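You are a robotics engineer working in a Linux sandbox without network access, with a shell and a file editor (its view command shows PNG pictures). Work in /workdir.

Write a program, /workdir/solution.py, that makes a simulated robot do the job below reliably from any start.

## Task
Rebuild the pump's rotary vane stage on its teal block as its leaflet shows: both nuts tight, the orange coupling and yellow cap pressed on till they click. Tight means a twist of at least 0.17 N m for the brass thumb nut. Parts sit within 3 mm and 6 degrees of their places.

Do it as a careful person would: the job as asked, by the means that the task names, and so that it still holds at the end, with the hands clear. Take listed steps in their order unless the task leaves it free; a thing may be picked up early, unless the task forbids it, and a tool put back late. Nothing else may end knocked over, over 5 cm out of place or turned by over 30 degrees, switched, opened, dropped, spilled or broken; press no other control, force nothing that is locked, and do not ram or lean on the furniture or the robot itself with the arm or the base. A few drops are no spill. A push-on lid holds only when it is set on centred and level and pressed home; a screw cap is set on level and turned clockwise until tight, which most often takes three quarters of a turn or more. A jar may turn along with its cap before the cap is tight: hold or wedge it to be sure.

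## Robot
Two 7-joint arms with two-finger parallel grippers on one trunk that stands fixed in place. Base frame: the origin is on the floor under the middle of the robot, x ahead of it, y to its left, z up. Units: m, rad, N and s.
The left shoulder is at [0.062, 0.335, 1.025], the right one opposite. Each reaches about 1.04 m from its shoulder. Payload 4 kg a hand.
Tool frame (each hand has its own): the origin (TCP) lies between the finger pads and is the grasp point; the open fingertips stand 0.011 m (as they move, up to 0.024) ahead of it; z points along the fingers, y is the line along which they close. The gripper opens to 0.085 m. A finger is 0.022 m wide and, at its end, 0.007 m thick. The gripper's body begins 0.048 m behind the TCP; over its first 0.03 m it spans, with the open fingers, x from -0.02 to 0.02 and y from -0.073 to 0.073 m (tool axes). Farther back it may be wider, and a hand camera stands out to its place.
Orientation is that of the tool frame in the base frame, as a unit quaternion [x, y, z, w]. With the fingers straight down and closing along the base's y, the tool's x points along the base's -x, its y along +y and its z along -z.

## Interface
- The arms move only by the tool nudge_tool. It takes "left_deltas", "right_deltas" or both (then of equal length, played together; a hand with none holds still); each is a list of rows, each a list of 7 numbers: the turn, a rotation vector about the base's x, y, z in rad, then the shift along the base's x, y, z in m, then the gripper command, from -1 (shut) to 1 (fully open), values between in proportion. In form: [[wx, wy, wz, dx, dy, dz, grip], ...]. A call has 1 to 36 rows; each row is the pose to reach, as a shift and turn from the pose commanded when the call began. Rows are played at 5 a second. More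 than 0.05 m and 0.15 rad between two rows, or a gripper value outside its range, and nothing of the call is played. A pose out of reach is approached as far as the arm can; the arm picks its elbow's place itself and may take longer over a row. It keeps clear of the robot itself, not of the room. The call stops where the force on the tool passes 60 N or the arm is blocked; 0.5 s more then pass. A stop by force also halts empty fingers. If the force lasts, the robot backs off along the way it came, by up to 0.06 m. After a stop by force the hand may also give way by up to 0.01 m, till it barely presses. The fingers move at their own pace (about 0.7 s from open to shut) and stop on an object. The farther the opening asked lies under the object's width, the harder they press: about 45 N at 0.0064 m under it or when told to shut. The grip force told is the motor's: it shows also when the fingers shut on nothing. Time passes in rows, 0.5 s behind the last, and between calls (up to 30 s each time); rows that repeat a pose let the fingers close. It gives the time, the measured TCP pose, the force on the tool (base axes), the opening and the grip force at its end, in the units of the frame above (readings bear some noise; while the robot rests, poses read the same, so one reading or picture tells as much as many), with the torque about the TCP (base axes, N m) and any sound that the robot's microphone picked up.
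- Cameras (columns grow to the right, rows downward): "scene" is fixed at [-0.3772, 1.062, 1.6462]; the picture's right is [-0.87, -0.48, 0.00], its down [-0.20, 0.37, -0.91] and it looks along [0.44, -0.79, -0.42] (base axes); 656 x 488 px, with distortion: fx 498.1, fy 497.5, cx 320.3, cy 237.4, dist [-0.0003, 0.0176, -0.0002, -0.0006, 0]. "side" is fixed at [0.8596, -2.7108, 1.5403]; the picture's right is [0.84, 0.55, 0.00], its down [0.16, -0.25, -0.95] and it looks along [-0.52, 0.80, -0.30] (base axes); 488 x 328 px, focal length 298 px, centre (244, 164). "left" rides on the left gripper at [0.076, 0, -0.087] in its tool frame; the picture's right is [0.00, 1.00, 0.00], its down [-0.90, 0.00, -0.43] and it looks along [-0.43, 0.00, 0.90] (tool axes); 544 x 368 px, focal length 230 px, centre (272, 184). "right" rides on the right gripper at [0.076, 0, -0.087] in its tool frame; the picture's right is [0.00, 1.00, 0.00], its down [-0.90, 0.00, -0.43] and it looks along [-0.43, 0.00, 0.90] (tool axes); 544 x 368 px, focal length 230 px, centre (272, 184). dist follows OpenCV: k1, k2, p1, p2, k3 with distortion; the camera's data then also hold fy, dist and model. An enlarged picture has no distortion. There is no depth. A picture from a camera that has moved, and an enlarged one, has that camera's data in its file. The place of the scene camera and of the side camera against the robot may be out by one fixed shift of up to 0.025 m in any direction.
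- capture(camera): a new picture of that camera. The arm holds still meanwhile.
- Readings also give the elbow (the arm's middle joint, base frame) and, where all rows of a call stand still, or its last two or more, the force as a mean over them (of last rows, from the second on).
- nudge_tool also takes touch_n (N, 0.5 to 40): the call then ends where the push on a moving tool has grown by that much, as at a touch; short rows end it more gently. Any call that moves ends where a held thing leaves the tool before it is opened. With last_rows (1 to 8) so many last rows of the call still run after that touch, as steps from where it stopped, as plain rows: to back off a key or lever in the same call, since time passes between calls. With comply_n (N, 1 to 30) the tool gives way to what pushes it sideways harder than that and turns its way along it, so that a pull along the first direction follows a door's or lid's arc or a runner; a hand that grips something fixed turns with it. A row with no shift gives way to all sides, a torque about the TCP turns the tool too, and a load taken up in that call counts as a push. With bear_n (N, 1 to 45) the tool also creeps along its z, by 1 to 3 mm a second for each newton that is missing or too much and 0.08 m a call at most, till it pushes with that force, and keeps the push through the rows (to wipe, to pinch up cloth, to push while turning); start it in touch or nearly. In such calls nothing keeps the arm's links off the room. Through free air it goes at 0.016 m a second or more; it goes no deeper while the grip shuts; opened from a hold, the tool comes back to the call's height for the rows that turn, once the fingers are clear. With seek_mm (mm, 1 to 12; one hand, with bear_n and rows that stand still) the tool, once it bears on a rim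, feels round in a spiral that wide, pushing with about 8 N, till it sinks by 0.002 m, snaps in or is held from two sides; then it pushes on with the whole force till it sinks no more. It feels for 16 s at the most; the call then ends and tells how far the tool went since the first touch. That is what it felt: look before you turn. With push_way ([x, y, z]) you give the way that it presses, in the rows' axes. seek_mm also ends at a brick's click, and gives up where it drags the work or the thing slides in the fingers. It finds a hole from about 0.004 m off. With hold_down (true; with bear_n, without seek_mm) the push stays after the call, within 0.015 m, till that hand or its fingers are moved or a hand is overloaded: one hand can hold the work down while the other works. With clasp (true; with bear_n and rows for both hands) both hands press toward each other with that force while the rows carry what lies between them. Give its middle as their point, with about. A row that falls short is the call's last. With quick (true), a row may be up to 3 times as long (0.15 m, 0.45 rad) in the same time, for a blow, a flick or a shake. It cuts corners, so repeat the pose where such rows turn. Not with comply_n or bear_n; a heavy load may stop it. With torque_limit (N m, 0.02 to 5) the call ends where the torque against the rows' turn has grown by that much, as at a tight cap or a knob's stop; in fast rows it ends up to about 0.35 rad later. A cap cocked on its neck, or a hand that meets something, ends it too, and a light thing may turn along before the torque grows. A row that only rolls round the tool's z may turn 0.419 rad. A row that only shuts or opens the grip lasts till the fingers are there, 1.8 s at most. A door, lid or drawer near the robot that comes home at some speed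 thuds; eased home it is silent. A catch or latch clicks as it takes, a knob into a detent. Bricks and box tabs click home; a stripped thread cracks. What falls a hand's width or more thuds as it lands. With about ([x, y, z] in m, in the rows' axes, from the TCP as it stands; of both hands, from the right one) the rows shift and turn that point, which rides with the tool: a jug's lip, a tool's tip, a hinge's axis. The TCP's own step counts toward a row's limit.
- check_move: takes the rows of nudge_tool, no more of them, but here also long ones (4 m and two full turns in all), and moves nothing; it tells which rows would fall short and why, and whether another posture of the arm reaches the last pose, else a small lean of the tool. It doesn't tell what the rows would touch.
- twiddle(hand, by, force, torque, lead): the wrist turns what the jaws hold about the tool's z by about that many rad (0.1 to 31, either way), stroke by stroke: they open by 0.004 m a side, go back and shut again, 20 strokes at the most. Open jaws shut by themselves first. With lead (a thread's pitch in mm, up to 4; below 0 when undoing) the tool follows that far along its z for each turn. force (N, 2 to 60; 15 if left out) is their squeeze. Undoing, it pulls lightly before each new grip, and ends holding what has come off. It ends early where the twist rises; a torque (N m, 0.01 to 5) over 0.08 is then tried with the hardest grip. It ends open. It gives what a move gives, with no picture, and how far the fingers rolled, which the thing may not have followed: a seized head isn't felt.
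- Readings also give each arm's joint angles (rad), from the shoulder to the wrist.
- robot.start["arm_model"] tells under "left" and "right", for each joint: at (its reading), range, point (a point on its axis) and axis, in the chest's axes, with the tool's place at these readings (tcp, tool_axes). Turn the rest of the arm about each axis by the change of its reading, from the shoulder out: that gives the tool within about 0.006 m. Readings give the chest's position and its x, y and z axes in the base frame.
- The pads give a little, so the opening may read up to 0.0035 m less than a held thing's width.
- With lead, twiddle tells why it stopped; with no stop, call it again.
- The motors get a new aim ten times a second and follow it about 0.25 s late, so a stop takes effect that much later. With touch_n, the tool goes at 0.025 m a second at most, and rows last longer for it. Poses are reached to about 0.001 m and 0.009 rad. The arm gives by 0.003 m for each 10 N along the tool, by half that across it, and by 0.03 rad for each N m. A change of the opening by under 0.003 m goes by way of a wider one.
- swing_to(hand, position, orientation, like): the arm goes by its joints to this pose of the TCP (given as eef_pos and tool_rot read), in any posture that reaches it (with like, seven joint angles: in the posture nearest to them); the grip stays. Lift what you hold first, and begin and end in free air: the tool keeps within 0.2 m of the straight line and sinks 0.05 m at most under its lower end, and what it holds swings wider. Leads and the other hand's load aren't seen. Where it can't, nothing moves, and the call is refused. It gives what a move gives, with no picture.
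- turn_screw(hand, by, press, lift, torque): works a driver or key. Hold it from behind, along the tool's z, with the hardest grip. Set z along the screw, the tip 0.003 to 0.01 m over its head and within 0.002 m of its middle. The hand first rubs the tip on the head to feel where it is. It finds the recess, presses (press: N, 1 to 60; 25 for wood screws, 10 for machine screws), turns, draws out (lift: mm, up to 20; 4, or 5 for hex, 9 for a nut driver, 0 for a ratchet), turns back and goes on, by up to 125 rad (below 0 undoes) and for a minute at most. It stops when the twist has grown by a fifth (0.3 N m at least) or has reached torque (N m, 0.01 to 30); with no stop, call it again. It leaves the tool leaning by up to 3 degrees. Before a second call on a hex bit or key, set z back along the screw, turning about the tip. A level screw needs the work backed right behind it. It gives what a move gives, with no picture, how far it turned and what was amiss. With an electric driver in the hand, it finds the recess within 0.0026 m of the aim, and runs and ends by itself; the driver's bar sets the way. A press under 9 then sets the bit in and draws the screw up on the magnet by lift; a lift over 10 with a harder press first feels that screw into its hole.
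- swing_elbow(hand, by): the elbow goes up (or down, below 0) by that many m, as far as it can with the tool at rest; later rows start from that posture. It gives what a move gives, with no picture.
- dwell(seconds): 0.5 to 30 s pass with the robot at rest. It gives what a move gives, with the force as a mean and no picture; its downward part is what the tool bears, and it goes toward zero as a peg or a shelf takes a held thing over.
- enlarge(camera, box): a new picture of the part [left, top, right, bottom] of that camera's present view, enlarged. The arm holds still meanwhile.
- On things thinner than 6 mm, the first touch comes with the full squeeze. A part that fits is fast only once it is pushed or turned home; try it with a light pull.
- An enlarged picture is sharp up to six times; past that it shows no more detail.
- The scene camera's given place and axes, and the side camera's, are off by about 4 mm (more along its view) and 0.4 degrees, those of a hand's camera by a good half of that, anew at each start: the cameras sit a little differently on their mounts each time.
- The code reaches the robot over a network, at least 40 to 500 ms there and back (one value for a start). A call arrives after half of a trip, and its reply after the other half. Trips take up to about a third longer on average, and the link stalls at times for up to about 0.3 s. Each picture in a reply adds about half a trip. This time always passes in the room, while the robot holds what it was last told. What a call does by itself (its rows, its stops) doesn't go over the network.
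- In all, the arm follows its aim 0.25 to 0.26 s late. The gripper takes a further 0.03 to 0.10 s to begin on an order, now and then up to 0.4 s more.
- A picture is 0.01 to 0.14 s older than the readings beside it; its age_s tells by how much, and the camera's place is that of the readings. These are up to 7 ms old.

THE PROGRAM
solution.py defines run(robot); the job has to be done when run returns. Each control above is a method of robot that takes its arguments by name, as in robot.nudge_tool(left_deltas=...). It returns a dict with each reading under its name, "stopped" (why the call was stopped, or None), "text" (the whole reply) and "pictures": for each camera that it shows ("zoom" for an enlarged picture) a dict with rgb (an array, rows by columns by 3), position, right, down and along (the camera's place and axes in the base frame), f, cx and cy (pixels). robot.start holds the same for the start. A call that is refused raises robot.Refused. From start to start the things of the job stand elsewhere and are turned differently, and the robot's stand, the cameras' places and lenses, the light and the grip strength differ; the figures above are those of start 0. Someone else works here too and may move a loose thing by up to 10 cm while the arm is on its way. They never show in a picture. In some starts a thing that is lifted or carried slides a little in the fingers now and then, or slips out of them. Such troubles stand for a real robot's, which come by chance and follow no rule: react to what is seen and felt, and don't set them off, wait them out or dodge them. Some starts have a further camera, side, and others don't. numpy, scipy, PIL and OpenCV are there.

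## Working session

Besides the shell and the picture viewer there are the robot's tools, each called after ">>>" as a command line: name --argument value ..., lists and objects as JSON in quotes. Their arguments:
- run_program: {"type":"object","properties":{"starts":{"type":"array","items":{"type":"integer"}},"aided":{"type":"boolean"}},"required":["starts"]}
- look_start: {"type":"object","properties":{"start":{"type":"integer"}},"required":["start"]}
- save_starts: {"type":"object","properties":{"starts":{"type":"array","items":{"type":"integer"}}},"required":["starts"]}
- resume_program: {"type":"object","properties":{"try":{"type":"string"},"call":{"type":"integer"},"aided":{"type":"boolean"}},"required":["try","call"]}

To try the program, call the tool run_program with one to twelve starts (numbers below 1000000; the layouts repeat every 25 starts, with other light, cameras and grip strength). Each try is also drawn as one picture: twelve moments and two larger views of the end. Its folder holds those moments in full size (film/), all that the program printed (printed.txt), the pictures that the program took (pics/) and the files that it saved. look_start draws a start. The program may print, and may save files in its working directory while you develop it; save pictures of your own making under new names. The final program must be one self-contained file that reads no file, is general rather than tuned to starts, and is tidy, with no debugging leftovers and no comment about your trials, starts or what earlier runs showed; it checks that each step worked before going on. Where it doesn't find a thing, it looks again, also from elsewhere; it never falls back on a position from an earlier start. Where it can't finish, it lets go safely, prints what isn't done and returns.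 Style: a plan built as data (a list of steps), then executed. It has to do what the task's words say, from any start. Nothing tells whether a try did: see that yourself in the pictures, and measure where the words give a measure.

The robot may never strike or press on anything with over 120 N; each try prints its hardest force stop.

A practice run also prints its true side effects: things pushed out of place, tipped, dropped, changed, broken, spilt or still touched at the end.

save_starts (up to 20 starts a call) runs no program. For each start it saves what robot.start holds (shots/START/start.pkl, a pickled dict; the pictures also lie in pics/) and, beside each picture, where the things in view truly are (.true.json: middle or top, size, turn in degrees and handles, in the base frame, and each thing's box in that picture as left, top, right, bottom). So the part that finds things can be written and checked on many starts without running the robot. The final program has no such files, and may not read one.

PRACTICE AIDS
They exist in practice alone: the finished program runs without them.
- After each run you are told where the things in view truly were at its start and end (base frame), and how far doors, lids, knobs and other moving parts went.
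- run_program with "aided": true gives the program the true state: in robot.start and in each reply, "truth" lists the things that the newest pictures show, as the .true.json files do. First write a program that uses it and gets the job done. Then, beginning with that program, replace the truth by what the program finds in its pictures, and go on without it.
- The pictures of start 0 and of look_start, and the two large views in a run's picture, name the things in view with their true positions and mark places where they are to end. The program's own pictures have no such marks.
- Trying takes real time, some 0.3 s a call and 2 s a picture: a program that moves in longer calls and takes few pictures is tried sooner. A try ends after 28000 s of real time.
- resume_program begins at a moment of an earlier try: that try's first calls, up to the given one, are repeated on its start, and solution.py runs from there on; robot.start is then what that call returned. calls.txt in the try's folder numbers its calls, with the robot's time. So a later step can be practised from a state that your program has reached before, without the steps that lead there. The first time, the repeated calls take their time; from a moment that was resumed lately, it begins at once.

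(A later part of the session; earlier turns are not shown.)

```bash
cd /workdir && cat src/10_frames.py src/20_shape.py src/25_parts.py
```

```text
"""Rebuilds the pump's rotary vane stage on its block.

PLAN, at the end of this file, lists the leaflet's steps; run() carries them out. Things are
found by fitting their known shapes to the edges in the hand cameras' pictures. Poses are
4 x 4 matrices in the base frame; lengths are in metres unless they are marked as mm.
"""
from collections import Counter
from contextlib import suppress
from dataclasses import dataclass, replace
from functools import cached_property, lru_cache, partial
from itertools import chain, islice, product
from typing import Callable

import cv2
import numpy as np
from scipy.optimize import least_squares
from scipy.spatial import ConvexHull, cKDTree
from scipy.spatial.transform import Rotation

MM = 0.001
DEG = np.pi / 180
UP = np.array([0.0, 0.0, 1.0])


class Trouble(Exception):
    """Something did not go as it should; the message says what was seen or felt."""


# ---------------------------------------------------------------------------- frames

def frame(shift=(0, 0, 0), turn=(0, 0, 0)):
    pose = np.eye(4)
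    pose[:3, :3] = cv2.Rodrigues(np.array(turn, float))[0]
    pose[:3, 3] = shift
    return pose


def yawed(angle, shift=(0, 0, 0)):
    return frame(shift, (0, 0, angle))


def raised(pose, height):
    return frame(UP * height) @ pose


def alike(pose, period):
    """All the poses in which a thing with this period looks as it does in this one."""
    return [pose @ yawed(turn) for turn in np.arange(0, 2 * np.pi - 0.01, period or 15 * DEG)]


def inverse(pose):
    back = np.eye(4)
    back[:3, :3] = pose[:3, :3].T
    back[:3, 3] = -pose[:3, :3].T @ pose[:3, 3]
    return back


def carry(pose, points):
    return np.asarray(points, float) @ pose[:3, :3].T + pose[:3, 3]


def turn_between(start, goal):
    return Rotation.from_matrix(goal[:3, :3] @ start[:3, :3].T).as_rotvec()


def bearing(vector):
    return np.arctan2(vector[1], vector[0])


def tilt_of(pose):
    return np.arccos(np.clip(pose[2, 2], -1, 1))


def wrap(angle, period=2 * np.pi):
    return (angle + period / 2) % period - period / 2


def length(vectors):
    return np.linalg.norm(vectors, axis=-1)


def unit(vectors):
    return vectors / np.maximum(length(vectors), 1e-12)[..., None]


# ---------------------------------------------------------------------------- shapes (in mm)

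def circle(radius, x=0.0, y=0.0, corners=64):
    angles = (np.arange(corners) + 0.5) * 2 * np.pi / corners
    return np.column_stack([x + radius * np.cos(angles), y + radius * np.sin(angles)])


def hull(*outlines):
    points = np.vstack(outlines)
    return points[ConvexHull(points).vertices]


def oblong(long, wide, radius, x=0.0, y=0.0):
    return hull(*[circle(radius, x + i * (long / 2 - radius), y + j * (wide / 2 - radius), 24)
                  for i in (-1, 1) for j in (-1, 1)])


def loop(outline, z, inset=0.0):
    """The outline, drawn in by inset and lifted to z, as points in metres."""
    along = unit(np.roll(outline, -1, 0) - outline)
    along = unit(along + np.roll(along, 1, 0))
    inward = np.column_stack([-along[:, 1], along[:, 0]])
    return np.column_stack([outline + inset * inward, np.full(len(outline), z)]) * MM


def spaced(points, spacing):
    """Evenly spaced points round a closed loop, and the loop's direction at each."""
    closed = np.vstack([points, points[:1]])
    way = np.r_[0, np.cumsum(length(np.diff(closed, axis=0)))]
    count = int(max(24, min(way[-1] / spacing, 140)))
    at = (np.arange(count) + 0.5) * way[-1] / count
    ahead, behind = (np.column_stack([np.interp(at + d, way, c) for c in closed.T])
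                     for d in (0.2 * MM, -0.2 * MM))
    return (ahead + behind) / 2, unit(ahead - behind)


class Convex:
    """The convex hull of some points, as the planes that bound it."""

    def __init__(self, corners):
        self.corners = np.asarray(corners, float)
        self.planes = np.unique(ConvexHull(self.corners).equations.round(7), axis=0)

    def outside(self, points):
        return (points @ self.planes[:, :3].T + self.planes[:, 3]).max(-1)

    def hides(self, points, eye, margin=-0.08 * MM):
        near = points @ self.planes[:, :3].T + self.planes[:, 3] - margin
        slope = (eye - points) @ self.planes[:, :3].T
        cross = -near / np.where(abs(slope) < 1e-12, 1e-12, slope)
        enter = np.where(slope < 0, cross, 0).max(1)
        leave = np.where(slope >= 0, cross, 1).min(1)
        return np.maximum(enter, 0) < np.minimum(leave, 1)


class Prism(Convex):
    """An upright convex piece of a thing; bevel is the (width, height) of its top edge."""

    def __init__(self, outline, foot, top, bevel=None, drawn=True):
        shoulder = top - (bevel[1] if bevel else 0)
        self.wall = loop(outline, foot), loop(outline, shoulder)
        self.rims = [*self.wall] + ([loop(outline, top, bevel[0])] if bevel else [])
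        self.drawn = drawn
        few = cv2.approxPolyDP(outline.astype(np.float32), 0.07, True)[:, 0]
        keep = cKDTree(outline).query(few)[1]
        super().__init__(np.vstack([rim[keep] for rim in self.rims]))

    def cloud(self, step):
        """Points all over the wall, on levels at most step apart."""
        height = self.rims[-1][0, 2] - self.rims[0][0, 2]
        levels = np.linspace(0, height, 2 + int(height / step))
        return (spaced(self.rims[0], 2 * MM)[0][::2, None] + levels[:, None] * UP).reshape(-1, 3)

    def flanks(self, eye, spacing):
        """Points on the two upright lines that bound the wall as seen from eye."""
        foot, top = self.wall
        facing = np.cross(np.roll(foot, -1, 0) - foot, eye - foot)[:, 2] < 0
        ends = np.flatnonzero(facing != np.roll(facing, 1))
        rise = np.arange(spacing / 2, top[0, 2] - foot[0, 2], spacing)
        return (foot[ends, None] + rise[:, None] * UP).reshape(-1, 3)


class Shape:
    """A thing as convex pieces and as marks (outline, z, +1 if facing up else -1) on them.

    bore is the radius of an opening along its axis through which other things can be seen.
    """

    def __init__(self, pieces, marks=(), spacing=1.0, bore=0.0):
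        self.pieces, self.spacing, self.bore = pieces, spacing * MM, bore * MM
        lines = [(rim, 0) for piece in pieces if piece.drawn for rim in piece.rims]
        lines += [(loop(outline, z), facing) for outline, z, facing in marks]
        samples = [spaced(points, self.spacing) for points, _ in lines]
        self.points = np.vstack([points for points, _ in samples])
        self.along = np.vstack([along for _, along in samples])
        self.facing = np.concatenate([np.full(len(s[0]), f) for s, (_, f) in zip(samples, lines)])
        self.corners = np.vstack([piece.corners for piece in pieces])
        low, high = self.corners.min(0), self.corners.max(0)
        self.middle, self.size = (low + high) / 2, high - low
        self.radius = length(self.corners - self.middle).max()
        self.cloud = np.vstack([piece.cloud(0.01) for piece in pieces])

    def hides(self, points, eye, margin=-0.08 * MM):
        hidden = np.zeros(len(points), bool)
        near = length(np.cross(self.middle - eye, unit(points - eye))) < self.radius + margin + MM
        if self.bore:
            shares = np.clip((np.array([[0], [self.size[2]]]) - points[:, 2]) / (eye - points)[:, 2], 0, 1)
            near &= (length(points[:, :2] + shares[..., None] * (eye - points)[:, :2]) > self.bore).any(0)
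        if near.any():
            hidden[near] = np.any([piece.hides(points[near], eye, margin) for piece in self.pieces], axis=0)
        return hidden

    def outside(self, points):
        return np.min([piece.outside(points) for piece in self.pieces], axis=0)

    def edges(self, eye, outline_only=False):
        """The points and directions of the edges that show from eye (in the thing's frame)."""
        shown = (self.facing == 0) | (self.facing * unit(eye - self.points)[:, 2] > 0.17)
        flanks = np.vstack([piece.flanks(eye, self.spacing) for piece in self.pieces if piece.drawn])
        points = np.vstack([self.points[shown], flanks])
        along = np.vstack([self.along[shown], np.tile(UP, (len(flanks), 1))])
        clear = ~self.hides(points, eye)
        if outline_only:
            clear &= ~self.hides(2 * points - eye, eye, -0.2 * MM)
        return points[clear], along[clear]


# ---------------------------------------------------------------------------- the kit (in mm)

STUD, PORT, SHAFT = 48.0, 90.0, 2.6     # studs and ports along the block, the shaft across it
FLANGE = hull(circle(29), circle(11, STUD), circle(11, -STUD))
BOSS = np.array([PORT, 0, 33]) * MM     # the brass port, which looks much like a nut
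ARC = np.linspace(np.arcsin(3 / 19.85), np.pi - np.arcsin(3 / 19.85), 28)
CHEEK = 19.85 * np.column_stack([np.cos(ARC), np.sin(ARC)])
# Ways to lie: degrees of tilt, and of spin about the thing's own axis.
UPRIGHT, ON_SIDE, ON_FACE, PAST_SIDE, ON_HEAD = (0, 0), (90, 0), (90, 90), (105, 0), (180, 0)

# The least and the most hue (degrees, from -30), saturation and brightness (the table's is 1).
COLOURS = {
    "teal": ((160, 0.15, 0.0), (215, 0.80, 9.0)),
    "beige": ((20, 0.08, 0.9), (70, 0.42, 9.0)),
    "brown": ((-15, 0.33, 0.0), (30, 1.00, 1.3)),
    "brass": ((33, 0.25, 0.2), (66, 1.00, 9.0)),
    "orange": ((13, 0.45, 0.5), (35, 1.00, 9.0)),
    "yellow": ((36, 0.45, 0.6), (64, 1.00, 9.0)),
    "blue": ((212, 0.35, 0.1), (250, 1.00, 9.0)),
    "black": ((-30, 0.00, 0.0), (330, 0.60, 0.5)),
    "red": ((-25, 0.25, 0.3), (16, 1.00, 9.0)),
}


def through(outline, foot, top):
    return [(outline, foot, -1), (outline, top, 1)]


@dataclass(eq=False)
class Kind:
    name: str
    shape: Shape
    period: float           # the turn after which it looks the same again; 0 if it is round
    colour: str = ""
    dot: tuple = ()         # where its red dot is
    berths: tuple = ()      # where it may stand in the rotor stand
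    falls: tuple = ()       # how else than upright it may lie
    topples: tuple = ()     # how it may be let go, to tip over toward upright
    width: float = 0.0      # across the place where it is gripped
    waists: tuple = ()      # the heights above its foot at which it can be pinched when it has fallen
    floor: float = 0.0      # the height above its foot down to which the fingers may reach
    sided: bool = False     # the fingers must close along its own y
    aside: float = 0.0      # how far along its own x the fingers stand off its middle
    hub: float = 0.0        # how far along its own y the place where it is gripped lies

    @property
    def landings(self):
        """The ways in which it may be put down, those nearest to upright first."""
        return UPRIGHT, *self.falls[:-1], *self.topples, *self.falls[-1:]

    def rest(self, fall=UPRIGHT):
        """Its pose when it lies so, with its middle over the origin."""
        pose = frame(turn=(0, fall[0] * DEG, 0)) @ yawed(fall[1] * DEG)
        return frame((*-carry(pose, self.shape.middle)[:2], -carry(pose, self.shape.corners)[:, 2].min())) @ pose


BLOCK = Kind("block", Shape(
    [Prism(oblong(224, 80, 10.6), 0, 24), Prism(circle(11, PORT), 24, 36.5, (0.5, 0.5))]
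    + [Prism(circle(3, x), 24, 69, (1, 1.5)) for x in (-STUD, STUD)],
    [(circle(6.6, 0, SHAFT), 24, 1), (circle(11.8, -PORT), 24, 1),
     (circle(4.25, 0, -34.8), 24.2, 1), (circle(5.2, PORT), 36.5, 1)], 1.5),
    2 * np.pi, "teal", dot=(0, -34.8, 24.2))
STAND = Kind("rotor stand", Shape(
    [Prism(oblong(52, 200, 6.3), 0, 17.8)]
    + [Prism(oblong(19.6, 13, 0.5, 0, y), 17.8, 26, drawn=False) for y in (-23.5, 23.5)], (), 1.5),
    np.pi, "beige")
STATOR = Kind("stator", Shape(
    [Prism(FLANGE, 0, 27.9)],
    through(circle(24.2), 0, 27.9) + through(circle(4.45, STUD), 0, 27.9)
    + through(circle(4.45, -STUD), 0, 27.9), bore=24.3),
    np.pi, falls=((90, 68),), topples=((45, 68),), width=58, waists=(14, 21), floor=6, sided=True)
ROTOR = Kind("rotor", Shape(
    [Prism(CHEEK, 12.3, 39.1), Prism(-CHEEK, 12.3, 39.1), Prism(oblong(12.3, 7, 0.2), 12.3, 38.9),
     Prism(circle(5), 39, 72, (1.6, 1.6)), Prism(circle(5), 1, 12.3), Prism(circle(4), 0, 1)]),
    np.pi, berths=((0, 74, 6), (0, -74, 6)), falls=(ON_SIDE, ON_FACE),
    width=10, waists=(56, 27), floor=46)
VANE = Kind("vane", Shape([Prism(oblong(13, 4.9, 0.6), 0, 26.9)], (), 0.5),
            np.pi, "brown", berths=((0, 23.5, 18), (0, -23.5, 18)), falls=(ON_FACE, ON_SIDE),
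            width=5, waists=(19, 13.5), floor=15.5, sided=True, aside=4.5)
COVER = Kind("cover", Shape(
    [Prism(FLANGE, 0, 7.8), Prism(circle(12.05, 0, SHAFT), 7.8, 19.9, (0.5, 0.5))],
    through(circle(5.55, 0, SHAFT), 0, 19.9) + through(circle(3.6, STUD), 0, 7.8)
    + through(circle(3.6, -STUD), 0, 7.8) + [(circle(4.05, 0, -19.9), 8, 1)]),
    2 * np.pi, dot=(0, -19.9, 8), falls=(ON_HEAD,), topples=((68, 0), (68, 180)),
    width=24, waists=(4,), floor=9.8, hub=SHAFT)
NUT = Kind("thumb nut", Shape(
    [Prism(circle(12), 5.3, 16, (0.5, 0.5)), Prism(circle(7), 0, 5.3)], through(circle(3.87), 0, 16)),
    0, "brass", falls=(ON_SIDE, (47, 0), ON_HEAD), topples=(PAST_SIDE,), width=24, waists=(11, 8), floor=5.5)
COUPLING = Kind("coupling", Shape([Prism(circle(13), 0, 20.1, (1.4, 1.3))], [(circle(6), 0, -1)]),
                0, "orange", falls=(ON_SIDE, ON_HEAD), topples=(PAST_SIDE,), width=26, waists=(10,), floor=4)
STRAINER = Kind("strainer", Shape(
    [Prism(circle(14), 16.4, 25, (0.5, 0.5)), Prism(circle(10), 0, 16.4)], [(circle(9.5), 25, 1)]),
    0, "blue", falls=((76, 0), ON_HEAD), topples=(PAST_SIDE,), width=28, waists=(21, 9), floor=17.5)
POPPET = Kind("poppet", Shape(
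    [Prism(circle(7.45), 10.8, 20.9, (1.9, 1.8)), Prism(circle(2.95), 1.2, 10.8), Prism(circle(2), 0, 1.2)], (), 0.6),
    0, "black", berths=((0, 74.4, 6.7), (0, -74.4, 6.7)), falls=(ON_SIDE, ON_HEAD), topples=(PAST_SIDE,),
    width=15, waists=(15.5, 13, 5), floor=12.3)
CAP = Kind("cap", Shape([Prism(circle(14.95), 0, 30.1, (2, 2))], [(circle(12), 0, -1)]),
           0, "yellow", falls=(ON_SIDE, ON_HEAD), topples=(PAST_SIDE,), width=30, waists=(15,), floor=10)


@dataclass(eq=False)
class Thing:
    kind: Kind
    pose: np.ndarray = None     # None as long as it has to be looked for
    fitted: bool = False
    last_seen: np.ndarray = None

    def move(self, motion):
        self.pose = motion @ self.pose

    def lose(self):
        if self.pose is not None:
            self.last_seen, self.pose = self.middle, None

    def may_be_at(self, place):
        if self.pose is not None:
            return length((self.pose - place)[:2, 3]) < 0.004
        return self.last_seen is not None and length((self.last_seen - place[:3, 3])[:2]) < 0.05

    @property
    def middle(self):
        return carry(self.pose, self.kind.shape.middle)

    @property
    def corners(self):
        return carry(self.pose, self.kind.shape.corners)

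    @property
    def cloud(self):
        return carry(self.pose, self.kind.shape.cloud)

    @property
    def lying(self):
        return abs(self.pose[2, 2]) < 0.7

    def edges(self, eye):
        """The points and directions of the edges that show from eye; of a black thing on its side, its outline."""
        points, along = self.kind.shape.edges(carry(inverse(self.pose), eye), self.kind.colour == "black" and self.lying)
        return carry(self.pose, points), along @ self.pose[:3, :3].T

    def outside(self, points):
        return self.kind.shape.outside(carry(inverse(self.pose), points))

    def hides(self, points, eye, margin=-0.08 * MM):
        back = inverse(self.pose)
        return self.kind.shape.hides(carry(back, points), carry(back, eye), margin)


class Gone(Trouble):
    """A thing is not as it was thought to be, and has to be looked for anew."""

    def __init__(self, thing, how):
        super().__init__(f"the {thing.kind.name} {how}")
        thing.lose()


# ---------------------------------------------------------------------------- the hand

CAMERA = frame((0.076, 0, -0.087), (0, -25.5 * DEG, 0)) @ yawed(90 * DEG)
WIDEST, PAD = 0.085, 0.022      # the widest opening, and the breadth of a finger


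def fingertip(width):
    """How far the fingertips stand ahead of the TCP at this opening."""
    return np.sqrt(0.05715 ** 2 - (width / 2 - 0.0053) ** 2) - 0.0328


@lru_cache(maxsize=None)
def hand_pieces(width_mm):
    """The fingers, their links, the body and the camera as convex pieces in the tool frame."""
    half, tip = width_mm / 2, fingertip(width_mm * MM) / MM
    sections = [
        (11, [(half, tip), (half + 7.5, tip), (half, tip - 38), (half + 7.5, tip - 38)]),
        (8, [(half + 7, tip - 2), (half + 14, tip - 14), (half + 7, tip - 40), (half + 20, tip - 40)]),
        (19.5, [(half + 1, tip - 42), (half + 14, tip - 39), (half + 32, tip - 53), (6, -84), (70, -82)])]
    pieces = [[(x, side * y, z) for x in (-depth, depth) for y, z in outline]
              for depth, outline in sections for side in (-1, 1)]
    pieces.append([(x, y, z) for x, y in circle(40, corners=8) for z in (-68, -300)])
    pieces.append(list(product((40, 95), (-25, 25), (-90, -125))))
    return [Convex(np.array(corners) * MM) for corners in pieces]
```

```bash
cd /workdir && cat src/30_vision.py
```

```text
# ---------------------------------------------------------------------------- seeing

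def grain_of(image, blur):
    """Per pixel the direction of the edge there, as the cosine and sine of twice its angle."""
    across, down = (cv2.Scharr(image, -1, *order) / 32 for order in ((1, 0), (0, 1)))
    aa, dd, ad = (across ** 2).sum(2), (down ** 2).sum(2), (across * down).sum(2)
    faint = 16 + 4 * np.median(aa + dd)
    both = np.dstack([aa - dd, 2 * ad]) / (aa + dd + faint)[..., None]
    return cv2.GaussianBlur(both.astype(np.float32), (0, 0), blur)


def doubled(normals):
    x, y = normals.T
    return np.column_stack([x * x - y * y, 2 * x * y]).astype(np.float32)


class View:
    """One picture of a hand camera."""

    def __init__(self, picture, arm):
        self.arm, self.width = arm, arm.width
        self.rgb = cv2.GaussianBlur(np.asarray(picture["rgb"], np.float32), (0, 0), 0.7)
        self.size = np.array(self.rgb.shape[1::-1])
        self.f, self.centre = picture["f"], np.array([picture["cx"], picture["cy"]]) - 0.5
        told = frame(picture["position"])
        axes = np.column_stack([picture[axis] for axis in ("right", "down", "along")])
        told[:3, :3] = Rotation.from_matrix(axes).as_matrix()
        self.tool = told @ inverse(CAMERA)
        self.grains = {}
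        self.twin = None        # a picture of the same things from a little to one side

    @property
    def camera(self):
        return self.tool @ self.arm.mount

    @property
    def eye(self):
        return self.camera[:3, 3]

    def project(self, points, camera=None):
        seen = carry(inverse(self.camera if camera is None else camera), points)
        return seen[..., :2] / np.maximum(seen[..., 2:], 0.01) * self.f + self.centre

    def onto(self, pixels, height):
        """Where the sight lines through these pixels meet the level plane at this height."""
        rays = np.insert((pixels - self.centre) / self.f, 2, 1.0, axis=-1) @ self.camera[:3, :3].T
        return self.eye + rays * (height - self.eye[2]) / np.minimum(rays[..., 2:], -0.05)

    def pixel_size(self, point):
        return length(point - self.eye) / self.f

    def sample(self, image, pixels, how=cv2.INTER_LINEAR):
        return cv2.remap(image, np.asarray(pixels, np.float32), None, how)

    def shows(self, points, others=(), margin=0.3 * MM):
        """Which points lie in the picture and behind neither the hand nor another thing."""
        pixels = self.project(points)
        shown = ((pixels > 3) & (pixels < self.size - 4)).all(1)
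        back = inverse(self.tool)
        for piece in hand_pieces(round(self.width / MM))[:-1]:
            shown &= ~piece.hides(carry(back, points), carry(back, self.eye), max(0.5 * MM, margin / 3))
        for other in others:
            shown &= ~other.hides(points, self.eye, margin)
        return shown

    def edges(self, things, others=()):
        """The edges of these things that show: points, their pixels and the normals there."""
        found = []
        for thing in things:
            points, along = thing.edges(self.eye)
            shown = self.shows(points, [t for t in (*things, *others) if t is not thing])
            end_on = abs((unit(points - self.eye) * along).sum(1)) > 0.96
            found.append(np.hstack([points, along])[shown & ~end_on])
        points, along = np.hsplit(np.vstack(found), 2)
        pixels = self.project(points)
        return points, pixels, unit(self.project(points + 1e-4 * along) - pixels)[:, ::-1] * (1, -1)

    def grain(self, blur):
        blur = max(0.5, round(2 * blur) / 2)
        if blur not in self.grains:
            self.grains[blur] = grain_of(self.rgb, blur)
        return self.grains[blur]

    @cached_property
    def hsv(self):
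        """The picture's colours, with its prevailing grey taken as white."""
        few = self.rgb[::4, ::4].reshape(-1, 3)
        grey = few[(few.min(1) > 0.76 * few.max(1)) & (few.min(1) > 45) & (few.max(1) < 215)]
        white = np.median(grey, 0) if len(grey) > len(few) / 20 else np.full(3, 130, np.float32)
        hsv = cv2.cvtColor(self.rgb / white, cv2.COLOR_RGB2HSV)
        hsv[..., 0] = (hsv[..., 0] + 30) % 360 - 30
        return hsv

    def mask(self, colour):
        low, high = COLOURS[colour]
        return ((self.hsv >= low) & (self.hsv <= high)).all(2).astype(np.float32)

    def share(self, colour, points):
        """The share of these points at which the picture has this colour."""
        return float(self.sample(self.mask(colour), self.project(points)[None]).mean()) if len(points) else 0.0

    def agreement(self, points, normals, shifts, step):
        """For each shift, how well the picture's edges run along the shifted model edges."""
        few = slice(None, None, max(1, len(points) // 110))
        turn = self.camera[:3, :3]
        seen = ((points[few] - self.eye) @ turn).astype(np.float32) + (shifts @ turn).astype(np.float32)[:, None]
        pixels = seen[..., :2] / seen[..., 2:] * np.float32(self.f) + self.centre.astype(np.float32)
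        grain = self.grain(0.45 * step / self.pixel_size(points.mean(0)))
        wanted = doubled(normals[few])
        return self.sample(grain, pixels).reshape(len(shifts), -1) @ wanted.ravel() / len(wanted)

    def nearest_edges(self, pixels, normals, reach):
        """For each pixel the offset along its normal to the nearest clear edge, and if there is one."""
        steps = np.arange(-reach - 1, reach + 1.01, 0.5)
        line = pixels[:, None] + steps[:, None] * normals[:, None]
        beside = (normals[:, ::-1] * (1, -1))[:, None]
        left, middle, right = (self.sample(self.rgb, line + k * beside, cv2.INTER_CUBIC) for k in (-1, 0, 1))
        shade = (left + middle + right) / 3
        rise = length(shade[:, 2:] - shade[:, :-2])
        before, here, after = rise[:, :-2], rise[:, 1:-1], rise[:, 2:]
        steps, askew = steps[2:-2], length(right - left)[:, 2:-2] / 2
        crest = (here >= before) & (here > after) & (here > 3.5) & (askew < 0.5 * here)
        best = (crest * np.minimum(here, 20) * np.exp(-(steps / reach) ** 2)).argmax(1)
        pick = np.arange(len(best)), best
        bend = np.minimum(before[pick] - 2 * here[pick] + after[pick], -1e-6)
        return steps[best] + np.clip(0.25 * (before[pick] - after[pick]) / bend, -0.5, 0.5), crest[pick]

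    def match(self, points, pixels, normals, reach):
        """Pairs the picture's edges near the model's with the model edge nearest to each."""
        offsets, found = self.nearest_edges(pixels, normals, reach)
        hits = (pixels + offsets[:, None] * normals)[found]
        near = np.column_stack([np.flatnonzero(found), cKDTree(pixels).query(hits, 4)[1]])
        gaps = abs(((hits[:, None] - pixels[near]) * normals[near]).sum(2))
        parallel = abs((normals[near] * normals[found][:, None]).sum(2)) > 0.95
        own = near[np.arange(len(near)), np.where(parallel, gaps, np.inf).argmin(1)]
        return points[own], hits, normals[own]


@dataclass
class Fit:
    """The motion that takes things from where they were thought to be to where they show."""
    motion: np.ndarray
    quality: float = 0.0        # the share of their visible edges that the pictures bear out


def moved(things, motion):
    return [Thing(thing.kind, motion @ thing.pose) for thing in things]


def about(point, shift=(0, 0, 0), turn=(0, 0, 0)):
    return frame(point + shift, turn) @ frame(-point)


def search(things, view, others, reach, turns=((0, 0, 0),), axes=np.eye(3)[:2]):
    """The best of a grid of shifts along two axes and of some turns, as a motion."""
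    pivot = things[0].middle
    step = max(reach / 14, 1.5 * view.pixel_size(pivot))
    line = np.arange(-np.ceil(reach / step), np.ceil(reach / step) + 1) * step
    shifts = np.array(list(product(line, line))) @ axes
    best = (-1.0, np.eye(4))
    for turn in turns:
        points, _, normals = view.edges(moved(things, about(pivot, turn=turn)), others)
        if len(points) >= 12:
            scores = view.agreement(points, normals, shifts, step) * (1 - 0.1 * length(shifts) / reach)
            if scores.max() > best[0]:
                best = scores.max(), about(pivot, shifts[scores.argmax()], turn)
    return best[1]


def refine(things, views, others, motion, slack, axes=np.eye(3), reaches=(6, 4, 3, 2, 2)):
    """Fits things that move as one. slack is how far they may shift and turn along these axes."""
    pivot = things[0].middle
    basis = np.kron(np.eye(2), axes) * slack
    for reach in reaches:
        pairs = []
        for view in views:
            edges = view.edges(moved(things, motion), others)
            if len(edges[0]) >= 12:
                points, hits, normals = view.match(*edges, reach)
                pairs.append((view, carry(inverse(motion), points), hits, normals))
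        if not pairs:
            return Fit(motion)
        for _ in range(3):
            middle = carry(motion, pivot)
            gone = np.linalg.pinv(basis) @ np.r_[middle - pivot, turn_between(np.eye(4), motion)]
            normal, pull = np.eye(6), -gone
            for view, points, hits, normals in pairs:
                points = carry(motion, points)
                seen = carry(inverse(view.camera), points)
                miss = ((hits - view.project(points)) * normals).sum(1)
                way = np.column_stack([normals, -(normals * seen[:, :2]).sum(1) / seen[:, 2]])
                way = way * view.f / seen[:, 2:] @ view.camera[:3, :3].T
                slopes = np.hstack([way, np.cross(points - middle, way)]) @ basis
                weighted = slopes.T * 0.2 / (1 + (4 * miss / reach) ** 2)
                normal, pull = normal + weighted @ slopes, pull + weighted @ miss
            change = basis @ np.linalg.solve(normal, pull)
            motion = about(middle, change[:3], change[3:]) @ motion
    return Fit(motion, support(moved(things, motion), views[-1], others))


def support(things, view, others=()):
    """The share of the things' visible edges that have an edge of the picture on them."""
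    _, pixels, normals = view.edges(things, others)
    if len(pixels) < 12:
        return 0.0
    return float(view.nearest_edges(pixels, normals, 1.5)[1].mean())


def spins(span, step):
    count = int(np.ceil(span / step))
    return [(0, 0, angle) for angle in np.linspace(-span, span, 2 * count + 1)]


def fit_level(things, view, others, reach, span, sink=0.0):
    """Fits things that rest level and may be shifted by reach, turned by span and higher or lower by sink."""
    first = things[0]
    turning = first.kind.period or abs(first.pose[2, 2]) < 0.99
    step = max(reach / 14, 1.5 * view.pixel_size(first.middle))
    motion = search(things, view, others, reach, spins(span if turning else 0, 1.5 * step / first.kind.shape.radius))
    if first.kind is ROTOR and first.lying:
        rolls = np.outer(np.arange(-90 * DEG, 90 * DEG, max(step / 0.015, 3 * DEG)), (motion @ first.pose)[:3, 2])
        motion = search(moved(things, motion), view, others, step, rolls) @ motion
    return refine(things, [view], others, motion, np.array([0.01, 0.01, sink, 0, 0, 0.2 if turning else 0]))


def fit_askew(thing, views, others):
    """Fits a thing that may lie tilted and higher or lower than thought; gives its pose."""
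    ghost, big = Thing(thing.kind, thing.pose), thing.kind.shape.radius > 0.03
    if len(views) > 1:
        ray = unit(views[0].eye - ghost.middle)
        ghost.move(search([ghost], views[1], others, 0.02, axes=np.array([ray, 0.15 * np.cross(ray, UP)])))
    if big:
        turns = [turn_between(ghost.pose, yawed(z * DEG) @ ghost.pose @ frame(turn=(x * DEG, y * DEG, 0)))
                 for x, y, z in product(range(-45, 46, 15), range(-30, 31, 15), range(-15, 16, 5))]
        ghost.move(search([ghost], views[0], others, 0.35 * thing.kind.shape.radius, turns))
    angles = np.arange(-6, 7) * (5 if big else 7) * DEG
    slack = np.array([0.01, 0.01, 0.01, 0.2, 0.2, 0.2 if thing.kind.period else 0])
    for _ in range(1 + big):
        for view, axis in product(views, (0, 1, 2) if thing.kind.period else (0, 1)):
            ghost.move(search([ghost], view, others, 0.004, np.outer(angles, ghost.pose[:3, axis])))
        ghost.move(refine([ghost], views, others, np.eye(4), slack, ghost.pose[:3, :3], (10, 8, 6, 4, 3, 2, 2)).motion)
    return ghost.pose


def landed(thing, eye, others):
    """The thing's pose, brought toward eye till it is out of the things on which it then lies."""
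    cloud, ray = thing.cloud, unit(eye - thing.middle)
    near = [other for other in others
            if length(np.cross(other.middle - eye, ray)) < other.kind.shape.radius + thing.kind.shape.radius]
    for way in np.arange(0, 0.11, 0.002):
        if not any(other.outside(cloud + way * ray).min() < -2 * MM for other in near):
            return frame(way * ray) @ thing.pose
    return thing.pose


def tint(thing, view, others):
    """From 0 to 1: how well the picture has the thing's colour and its red dot."""
    kind, worth = thing.kind, 1.0
    if kind.colour:
        points = view.edges([thing], others)[0]
        worth *= min(1.0, view.share(kind.colour, 0.8 * points + 0.2 * points.sum(0) / max(len(points), 1)) / 0.45)
    if kind.dot:
        worth *= 0.6 + 0.4 * min(1.0, 2 * view.share("red", carry(thing.pose, loop(circle(2, *kind.dot[:2], 8), kind.dot[2]))))
    return worth


def likeness(thing, view, others):
    return support([thing], view, others) * tint(thing, view, others)


def evidence(thing, view, others):
    """The number of the thing's edge points that the picture bears out, beyond what chance would give."""
    return len(view.edges([thing], others)[0]) * (likeness(thing, view, others) - 0.6)


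def sweep(kind, rest, view, level, count):
    """Poses at which the picture, laid flat, shows the outline of a thing that rests so on this level."""
    points, along = Thing(kind, rest).edges(0.25 * UP)
    height = np.median(points[:, 2])
    flat = (abs(points[:, 2] - height) < 8 * MM) & (abs(along[:, 2]) < 0.9)
    footprint = view.onto(view.size * np.array([[0.5, 0.4], [0, 0], [1, 0], [0, 1], [1, 1]]), level + height)
    step = max(view.pixel_size(footprint[0]), kind.shape.radius / 35, 0.8 * MM)
    low, high = (footprint[0] + np.clip(end - footprint[0], -0.5, 0.5) for end in (footprint.min(0), footprint.max(0)))
    grid = np.dstack(np.meshgrid(np.arange(low[0], high[0], step), np.arange(low[1], high[1], step), level + height))
    pixels = view.project(grid)
    inside = ((pixels > 0) & (pixels < view.size - 1)).all(2).astype(np.float32)
    grain = cv2.split(grain_of(view.sample(view.rgb, pixels), 0.7) * cv2.erode(inside, np.ones((7, 7)))[..., None])
    paint = view.sample(view.mask(kind.colour), pixels) if kind.colour else inside
    half = int(length(points[:, :2]).max() / step) + 2
    period = kind.period if abs(rest[2, 2]) > 0.99 else 2 * np.pi
    best, turns = np.zeros_like(inside), np.zeros_like(inside)
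    for turn in np.arange(0, period or 0.01, 2.2 / half):
        cells = np.round(carry(yawed(turn), points[flat])[:, :2] / step).astype(np.int32) + half
        edges, face = np.zeros((2 * half + 1, 2 * half + 1, 2), np.float32), np.zeros((2 * half + 1,) * 2, np.float32)
        np.add.at(edges, (cells[:, 1], cells[:, 0]), -doubled(unit(carry(yawed(turn), along[flat])[:, :2])) / len(cells))
        cv2.fillConvexPoly(face, cv2.convexHull(cells), 1.0)
        score = 0.1 + sum(cv2.filter2D(g, -1, e) for g, e in zip(grain, cv2.split(edges)))
        score *= np.minimum(1, 2 * cv2.filter2D(paint, -1, face / face.sum()))
        turns[score > best], best = turn, np.maximum(score, best)
    poses = []
    while len(poses) < count and best.max() > 0.2:
        row, column = np.unravel_index(best.argmax(), best.shape)
        poses.append(yawed(turns[row, column], (*grid[row, column, :2], level)) @ rest)
        cv2.circle(best, (int(column), int(row)), half, 0.0, -1)
    return poses


def solve_mount(views, poses, mount):
    """The camera's place on the hand and the block's pose, from views that each show the block."""
    pairs = []
    for view, (things, others) in zip(views, poses):
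        points, hits, normals = view.match(*view.edges(things, others), 2)
        pairs.append((view, carry(inverse(things[0].pose), points), hits, normals))
    first = poses[0][0][0].pose

    def unpack(x):
        return mount @ frame(x[:3] * MM, x[3:6] * MM), first @ yawed(x[9] * MM, x[6:9] * MM)

    def misses(x):
        place, block = unpack(x)
        return np.concatenate([((hits - view.project(carry(block, points), view.tool @ place)) * normals).sum(1)
                               for view, points, hits, normals in pairs] + [x[:6] / 4])

    result = least_squares(misses, np.zeros(10), loss="soft_l1", f_scale=0.4)
    return unpack(result.x)
```

```bash
cd /workdir && cat src/40_arm.py
```

```text
# ---------------------------------------------------------------------------- moving

UPPER_ARM, FOREARM, WRIST_TO_TCP = 0.4208, 0.3144, 0.3095
LONGEST_SPAN, SHORTEST_SPAN, MOST_TWIST, MOST_BEND = 0.731, 0.28, 145 * DEG, 110 * DEG
HANDS_APART = 0.27
FINGERS_DOWN = frame(turn=(np.pi, 0, 0))


class Blocked(Trouble):
    """An arm did not get to the end of a motion."""


def pointing(heading, lean=0.0):
    """Fingers down with the camera on the side of heading, the fingertips leant that way."""
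    return yawed(heading) @ frame(turn=(0, -lean, 0)) @ FINGERS_DOWN


def heading_of(pose):
    return bearing(pose[:3, 1]) + np.pi / 2


def forearm_to(wrist):
    """The forearm's direction when the wrist is there, seen from the shoulder, and the elbow is up."""
    out, span = unit(wrist), np.clip(length(wrist), SHORTEST_SPAN, LONGEST_SPAN)
    along = (UPPER_ARM ** 2 - FOREARM ** 2 + span ** 2) / (2 * span)
    return ((span - along) * out - np.sqrt(UPPER_ARM ** 2 - along ** 2) * unit(UP - out[2] * out)) / FOREARM


class Arm:
    """One arm with its gripper and camera.

    Poses are those that the camera's pictures tell; the arm's own readings are shifted to agree
    with them. The joints come to rest in small steps, so aim averages over nearby resting poses.
    """

    def __init__(self, robot, side):
        self.robot, self.side, self.reply = robot, side, robot.start
        self.sign = 1 if side == "left" else -1
        joints = robot.start["arm_model"][side]["point"]
        self.shoulder = np.array(robot.start["chest position"]) + (*joints[0][:2], joints[1][2])
        away = self.sign * 35 * DEG
        self.home = frame(self.shoulder + (0.34 * np.cos(away), 0.34 * np.sin(away), 0.03)) @ pointing(away)
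        self.lens = robot.start["pictures"][side]
        self.mount, self.calibrated, self.parked = CAMERA, False, False
        self.bias, self.opening, self.clicks = np.zeros(3), WIDEST, 0
        self.load, self.hold = None, None       # the thing that it holds, and its pose in the tool frame
        self.aim, self.rests = self.pose, 1

    def reading(self, name):
        return np.array(self.reply[f"{self.side}_{name}"], float)

    @property
    def pose(self):
        return frame(self.reading("eef_pos") + self.bias, Rotation.from_quat(self.reading("tool_rot")).as_rotvec())

    @property
    def width(self):
        return float(np.clip(self.reading("width"), 0, WIDEST))

    @property
    def force(self):
        return self.reading("contact_force")

    # -- what it can reach

    def to_wrist(self, pose):
        return pose[:3, 3] - WRIST_TO_TCP * pose[:3, 2] - self.shoulder

    def twist(self, pose):
        """The hand's heading against the arm's; the last joint is in mid range at 0."""
        return wrap(heading_of(pose) - bearing(self.to_wrist(pose)))

    def strain(self, pose):
        """How awkward this pose is with the elbow up: about 0 when easy, infinite out of reach."""
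        wrist = self.to_wrist(pose)
        span, twist = np.sqrt(wrist @ wrist), abs(self.twist(pose))
        if not (np.hypot(*wrist[:2]) > SHORTEST_SPAN and span < LONGEST_SPAN and twist < MOST_TWIST):
            return np.inf
        if length(pose[:2, 3] - self.home[:2, 3] * (1, -1)) < HANDS_APART:
            return np.inf
        forearm, level = forearm_to(wrist), unit(wrist * (1, 1, 0))
        under = forearm[2] * level - (forearm @ level) * UP
        if forearm @ pose[:3, 2] < np.cos(MOST_BEND) or under @ pose[:3, 2] < 0.15:
            return np.inf
        stretch = max(0, 15 * (span - 0.69), 200 * (span - 0.72), 15 * (0.4 - span))
        return 0.3 * (twist / MOST_TWIST) ** 2 + (twist / MOST_TWIST) ** 8 + stretch

    def effort(self, pose):
        """The strain of coming down to this pose from a little above it; leaning inward adds to it."""
        inward = max(0, -pose[:2, 2] @ unit(pose[:2, 3] - self.shoulder[:2]))
        return max(self.strain(pose), self.strain(raised(pose, 0.055))) + 2 * inward ** 2

    def drawn_in(self, pose):
        """The pose, leant outward and shifted level by as much as it takes to bring it into reach."""
        wrist = self.to_wrist(pose)
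        excess = max(0, np.arccos(np.clip(forearm_to(wrist) @ pose[:3, 2], -1, 1)) - MOST_BEND)
        pose = about(pose[:3, 3], turn=0.6 * excess * unit(np.cross(wrist, UP))) @ pose
        wrist = self.to_wrist(pose)
        out, most = length(wrist[:2]), np.sqrt(max(LONGEST_SPAN ** 2 - wrist[2] ** 2, 0.1))
        return frame(wrist * (1, 1, 0) * (np.clip(out, SHORTEST_SPAN - 0.02, most) / out - 1)) @ pose

    def hang(self, *poses):
        """How far the hand and its load reach below the TCP in these poses and between them."""
        corners = [piece.corners for piece in hand_pieces(0)]
        corners += [carry(self.hold, self.load.kind.shape.corners)] if self.load else []
        return max((np.vstack(corners) @ -pose[2, :3]).max() for pose in (FINGERS_DOWN, *poses))

    # -- motions

    def call(self, control, **arguments):
        try:
            self.reply = getattr(self.robot, control)(**arguments)
        except self.robot.Refused as refusal:
            raise Trouble(f"the {self.side} arm refused {control}: {refusal}") from refusal
        self.clicks += any(sound in str(self.reply.get("heard")) for sound in ("snap", "click"))
        if self.load:
            self.load.pose = self.pose @ self.hold
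            if self.width < 2 * MM or "left the tool" in str(self.reply["stopped"]):
                load, self.load = self.load, None
                self.rebase()
                raise Gone(load, "has slipped out of the fingers")
        return self.reply

    def play(self, poses, free=True, **options):
        """Runs through these poses in one call; tells whether it got to the end."""
        start, goal, grip = self.aim, poses[-1], 2 * self.opening / WIDEST - 1
        rows = [[*map(float, (*turn_between(start, pose), *(pose - start)[:3, 3], grip))] for pose in poses]
        reply = self.call("nudge_tool", **{f"{self.side}_deltas": rows}, **options)
        if "out of reach" in reply["text"]:
            self.rebase()
            raise Blocked(f"the {self.side} arm fell short of a pose")
        way = (goal - start)[:3, 3]
        if reply["stopped"] and "row's line" in reply["text"] and length(way) > 0:
            self.aim = frame(unit(way) * (unit(way) @ (self.pose - goal)[:3, 3])) @ goal
        elif reply["stopped"] or "bear_n" in options or "comply_n" in options:
            self.rebase()
        else:
            self.aim = goal
            if free:
                far = length(way) > 0.06 or length(turn_between(start, goal)) > 0.15
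                self.rests = 1 if far else min(self.rests + 1, 5)
                self.aim = about(goal[:3, 3], (self.pose - goal)[:3, 3] / self.rests,
                                 turn_between(goal, self.pose) / min(self.rests, 2)) @ goal
        return not reply["stopped"]

    def rebase(self):
        self.aim, self.rests = self.pose, 1

    def line(self, goal, stride):
        """Poses straight from the present aim to goal, at most stride apart."""
        start = self.aim
        way, turn = (goal - start)[:3, 3], turn_between(start, goal)
        count = int(np.clip(np.ceil(max(length(way) / stride, length(turn) / 0.08)), 1, 36))
        return [about(start[:3, 3], way * k / count, turn * k / count) @ start for k in range(1, count + 1)]

    def follow(self, poses, free):
        if not self.play(poses, free):
            raise Blocked(f"the {self.side} hand was stopped: {self.reply['stopped']}")

    def shift(self, goal, stride=0.015, free=True):
        self.follow(self.line(goal, stride), free)

    def feel(self, goal, force, stride=0.002):
        """Goes straight toward goal till the push grows by force; tells whether it got there."""
        return self.play(self.line(goal, stride), False, touch_n=force)

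    def swing(self, start, goal, twist):
        """Close poses from start to goal that turn the way the last joint allows and stay in reach."""
        sweep = wrap(bearing(self.to_wrist(goal)) - bearing(self.to_wrist(start))) + self.twist(goal) - twist
        lean = turn_between(start, yawed(-sweep) @ goal)
        poses = []
        for share in np.linspace(0, 1, 241)[1:]:
            pose = yawed(sweep * share) @ frame(turn=lean * share) @ start
            pose[:3, 3] = start[:3, 3] + share * (goal - start)[:3, 3]
            poses.append(self.drawn_in(pose))
        return poses

    def travel(self, goal, height, stride=0.04):
        """Goes up to at least this height of the TCP, across, and down to goal; if stopped, it goes back."""
        start = self.aim
        joint = -self.sign * self.reading("joint angles")[6]
        twist = joint + wrap(self.twist(start) - joint)
        over = [raised(pose, max(0, height - pose[2, 3])) for pose in (start, goal)]
        legs = [self.swing(start, over[0], self.twist(start)), self.swing(*over, twist),
                self.swing(over[1], goal, self.twist(goal))]
        rows = [start]
        for leg in legs:
            gaps = [max(length((b - a)[:3, 3]) / stride, np.linalg.norm((b - a)[:3, :3]) / 0.19)
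                    for a, b in zip([rows[-1]] + leg, leg)]
            way = np.cumsum(gaps)
            if way[-1] > 0.02:
                pace = np.cumsum([0.4] + [1] * int(way[-1] + 0.1) + [0.4, 0.15])
                rows += [leg[min(k, len(leg) - 1)] for k in np.searchsorted(way, pace / pace[-1] * way[-1])]
        rows, self.parked = [start] + rows[1:-1] + [goal], False
        for first in range(1, len(rows), 22):
            try:
                self.follow(rows[first:first + 22], first + 22 >= len(rows))
            except Blocked:
                passed = int(np.argmin([np.linalg.norm(row - self.pose) for row in rows]))
                self.play(self.line(rows[max(passed - 1, 0)], 0.02) + rows[:passed][::-1][:5])
                raise
            self.rests = 0 if first + 22 < len(rows) else self.rests

    def grip(self, opening):
        self.opening = float(np.clip(opening, 0, WIDEST))
        self.play([self.aim], False)

    # -- pictures

    def view(self, points=None):
        """A picture, enlarged to hold these points if any are given."""
        if points is None:
            picture = self.robot.capture(camera=self.side)["pictures"][self.side]
        else:
            seen = carry(inverse(self.pose @ self.mount), points)
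            size = np.array(self.lens["rgb"].shape[1::-1])
            pixels = seen[:, :2] / np.maximum(seen[:, 2:], 0.01) * self.lens["f"] + size / 2
            low, high = np.clip(pixels.min(0), 0, size), np.clip(pixels.max(0), 0, size)
            half = size / 2 * np.clip(((high - low) / size).max(), 0.2, 1)
            middle = np.clip((low + high) / 2, half, size - half)
            box = [int(round(edge)) for edge in (*(middle - half), *(middle + half))]
            picture = self.robot.enlarge(camera=self.side, box=box)["pictures"]["zoom"]
        view = View(picture, self)
        self.bias = view.tool[:3, 3] - self.reading("eef_pos")
        if self.load:
            self.load.pose = view.tool @ self.hold
        return view

    def close_up(self, things, margin):
        corners = np.vstack([thing.corners for thing in things])
        return self.view(np.vstack([corners + (x, y, 0) for x in (-margin, margin) for y in (-margin, margin)]))

    def vantage(self, point, distance, twist=0.0, sight=0.0, lean=0.0):
        """A pose that has point this far from the camera, sight off the tool's axis toward the
        fingers. The hand leans outward by lean, or by as much more as it needs to get there."""
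        away = bearing(point - self.shoulder)
        for more in np.r_[0:50:5, -5:-30:-5] * DEG:
            pose = yawed(away) @ frame(turn=(0, -lean - more, 0)) @ pointing(twist)
            ahead = CAMERA[:3, 3] + distance * np.array([-np.sin(sight), 0, np.cos(sight)])
            pose[:3, 3] = point - pose[:3, :3] @ ahead
            if self.strain(pose) < 1.5:
                return pose
        return None
```

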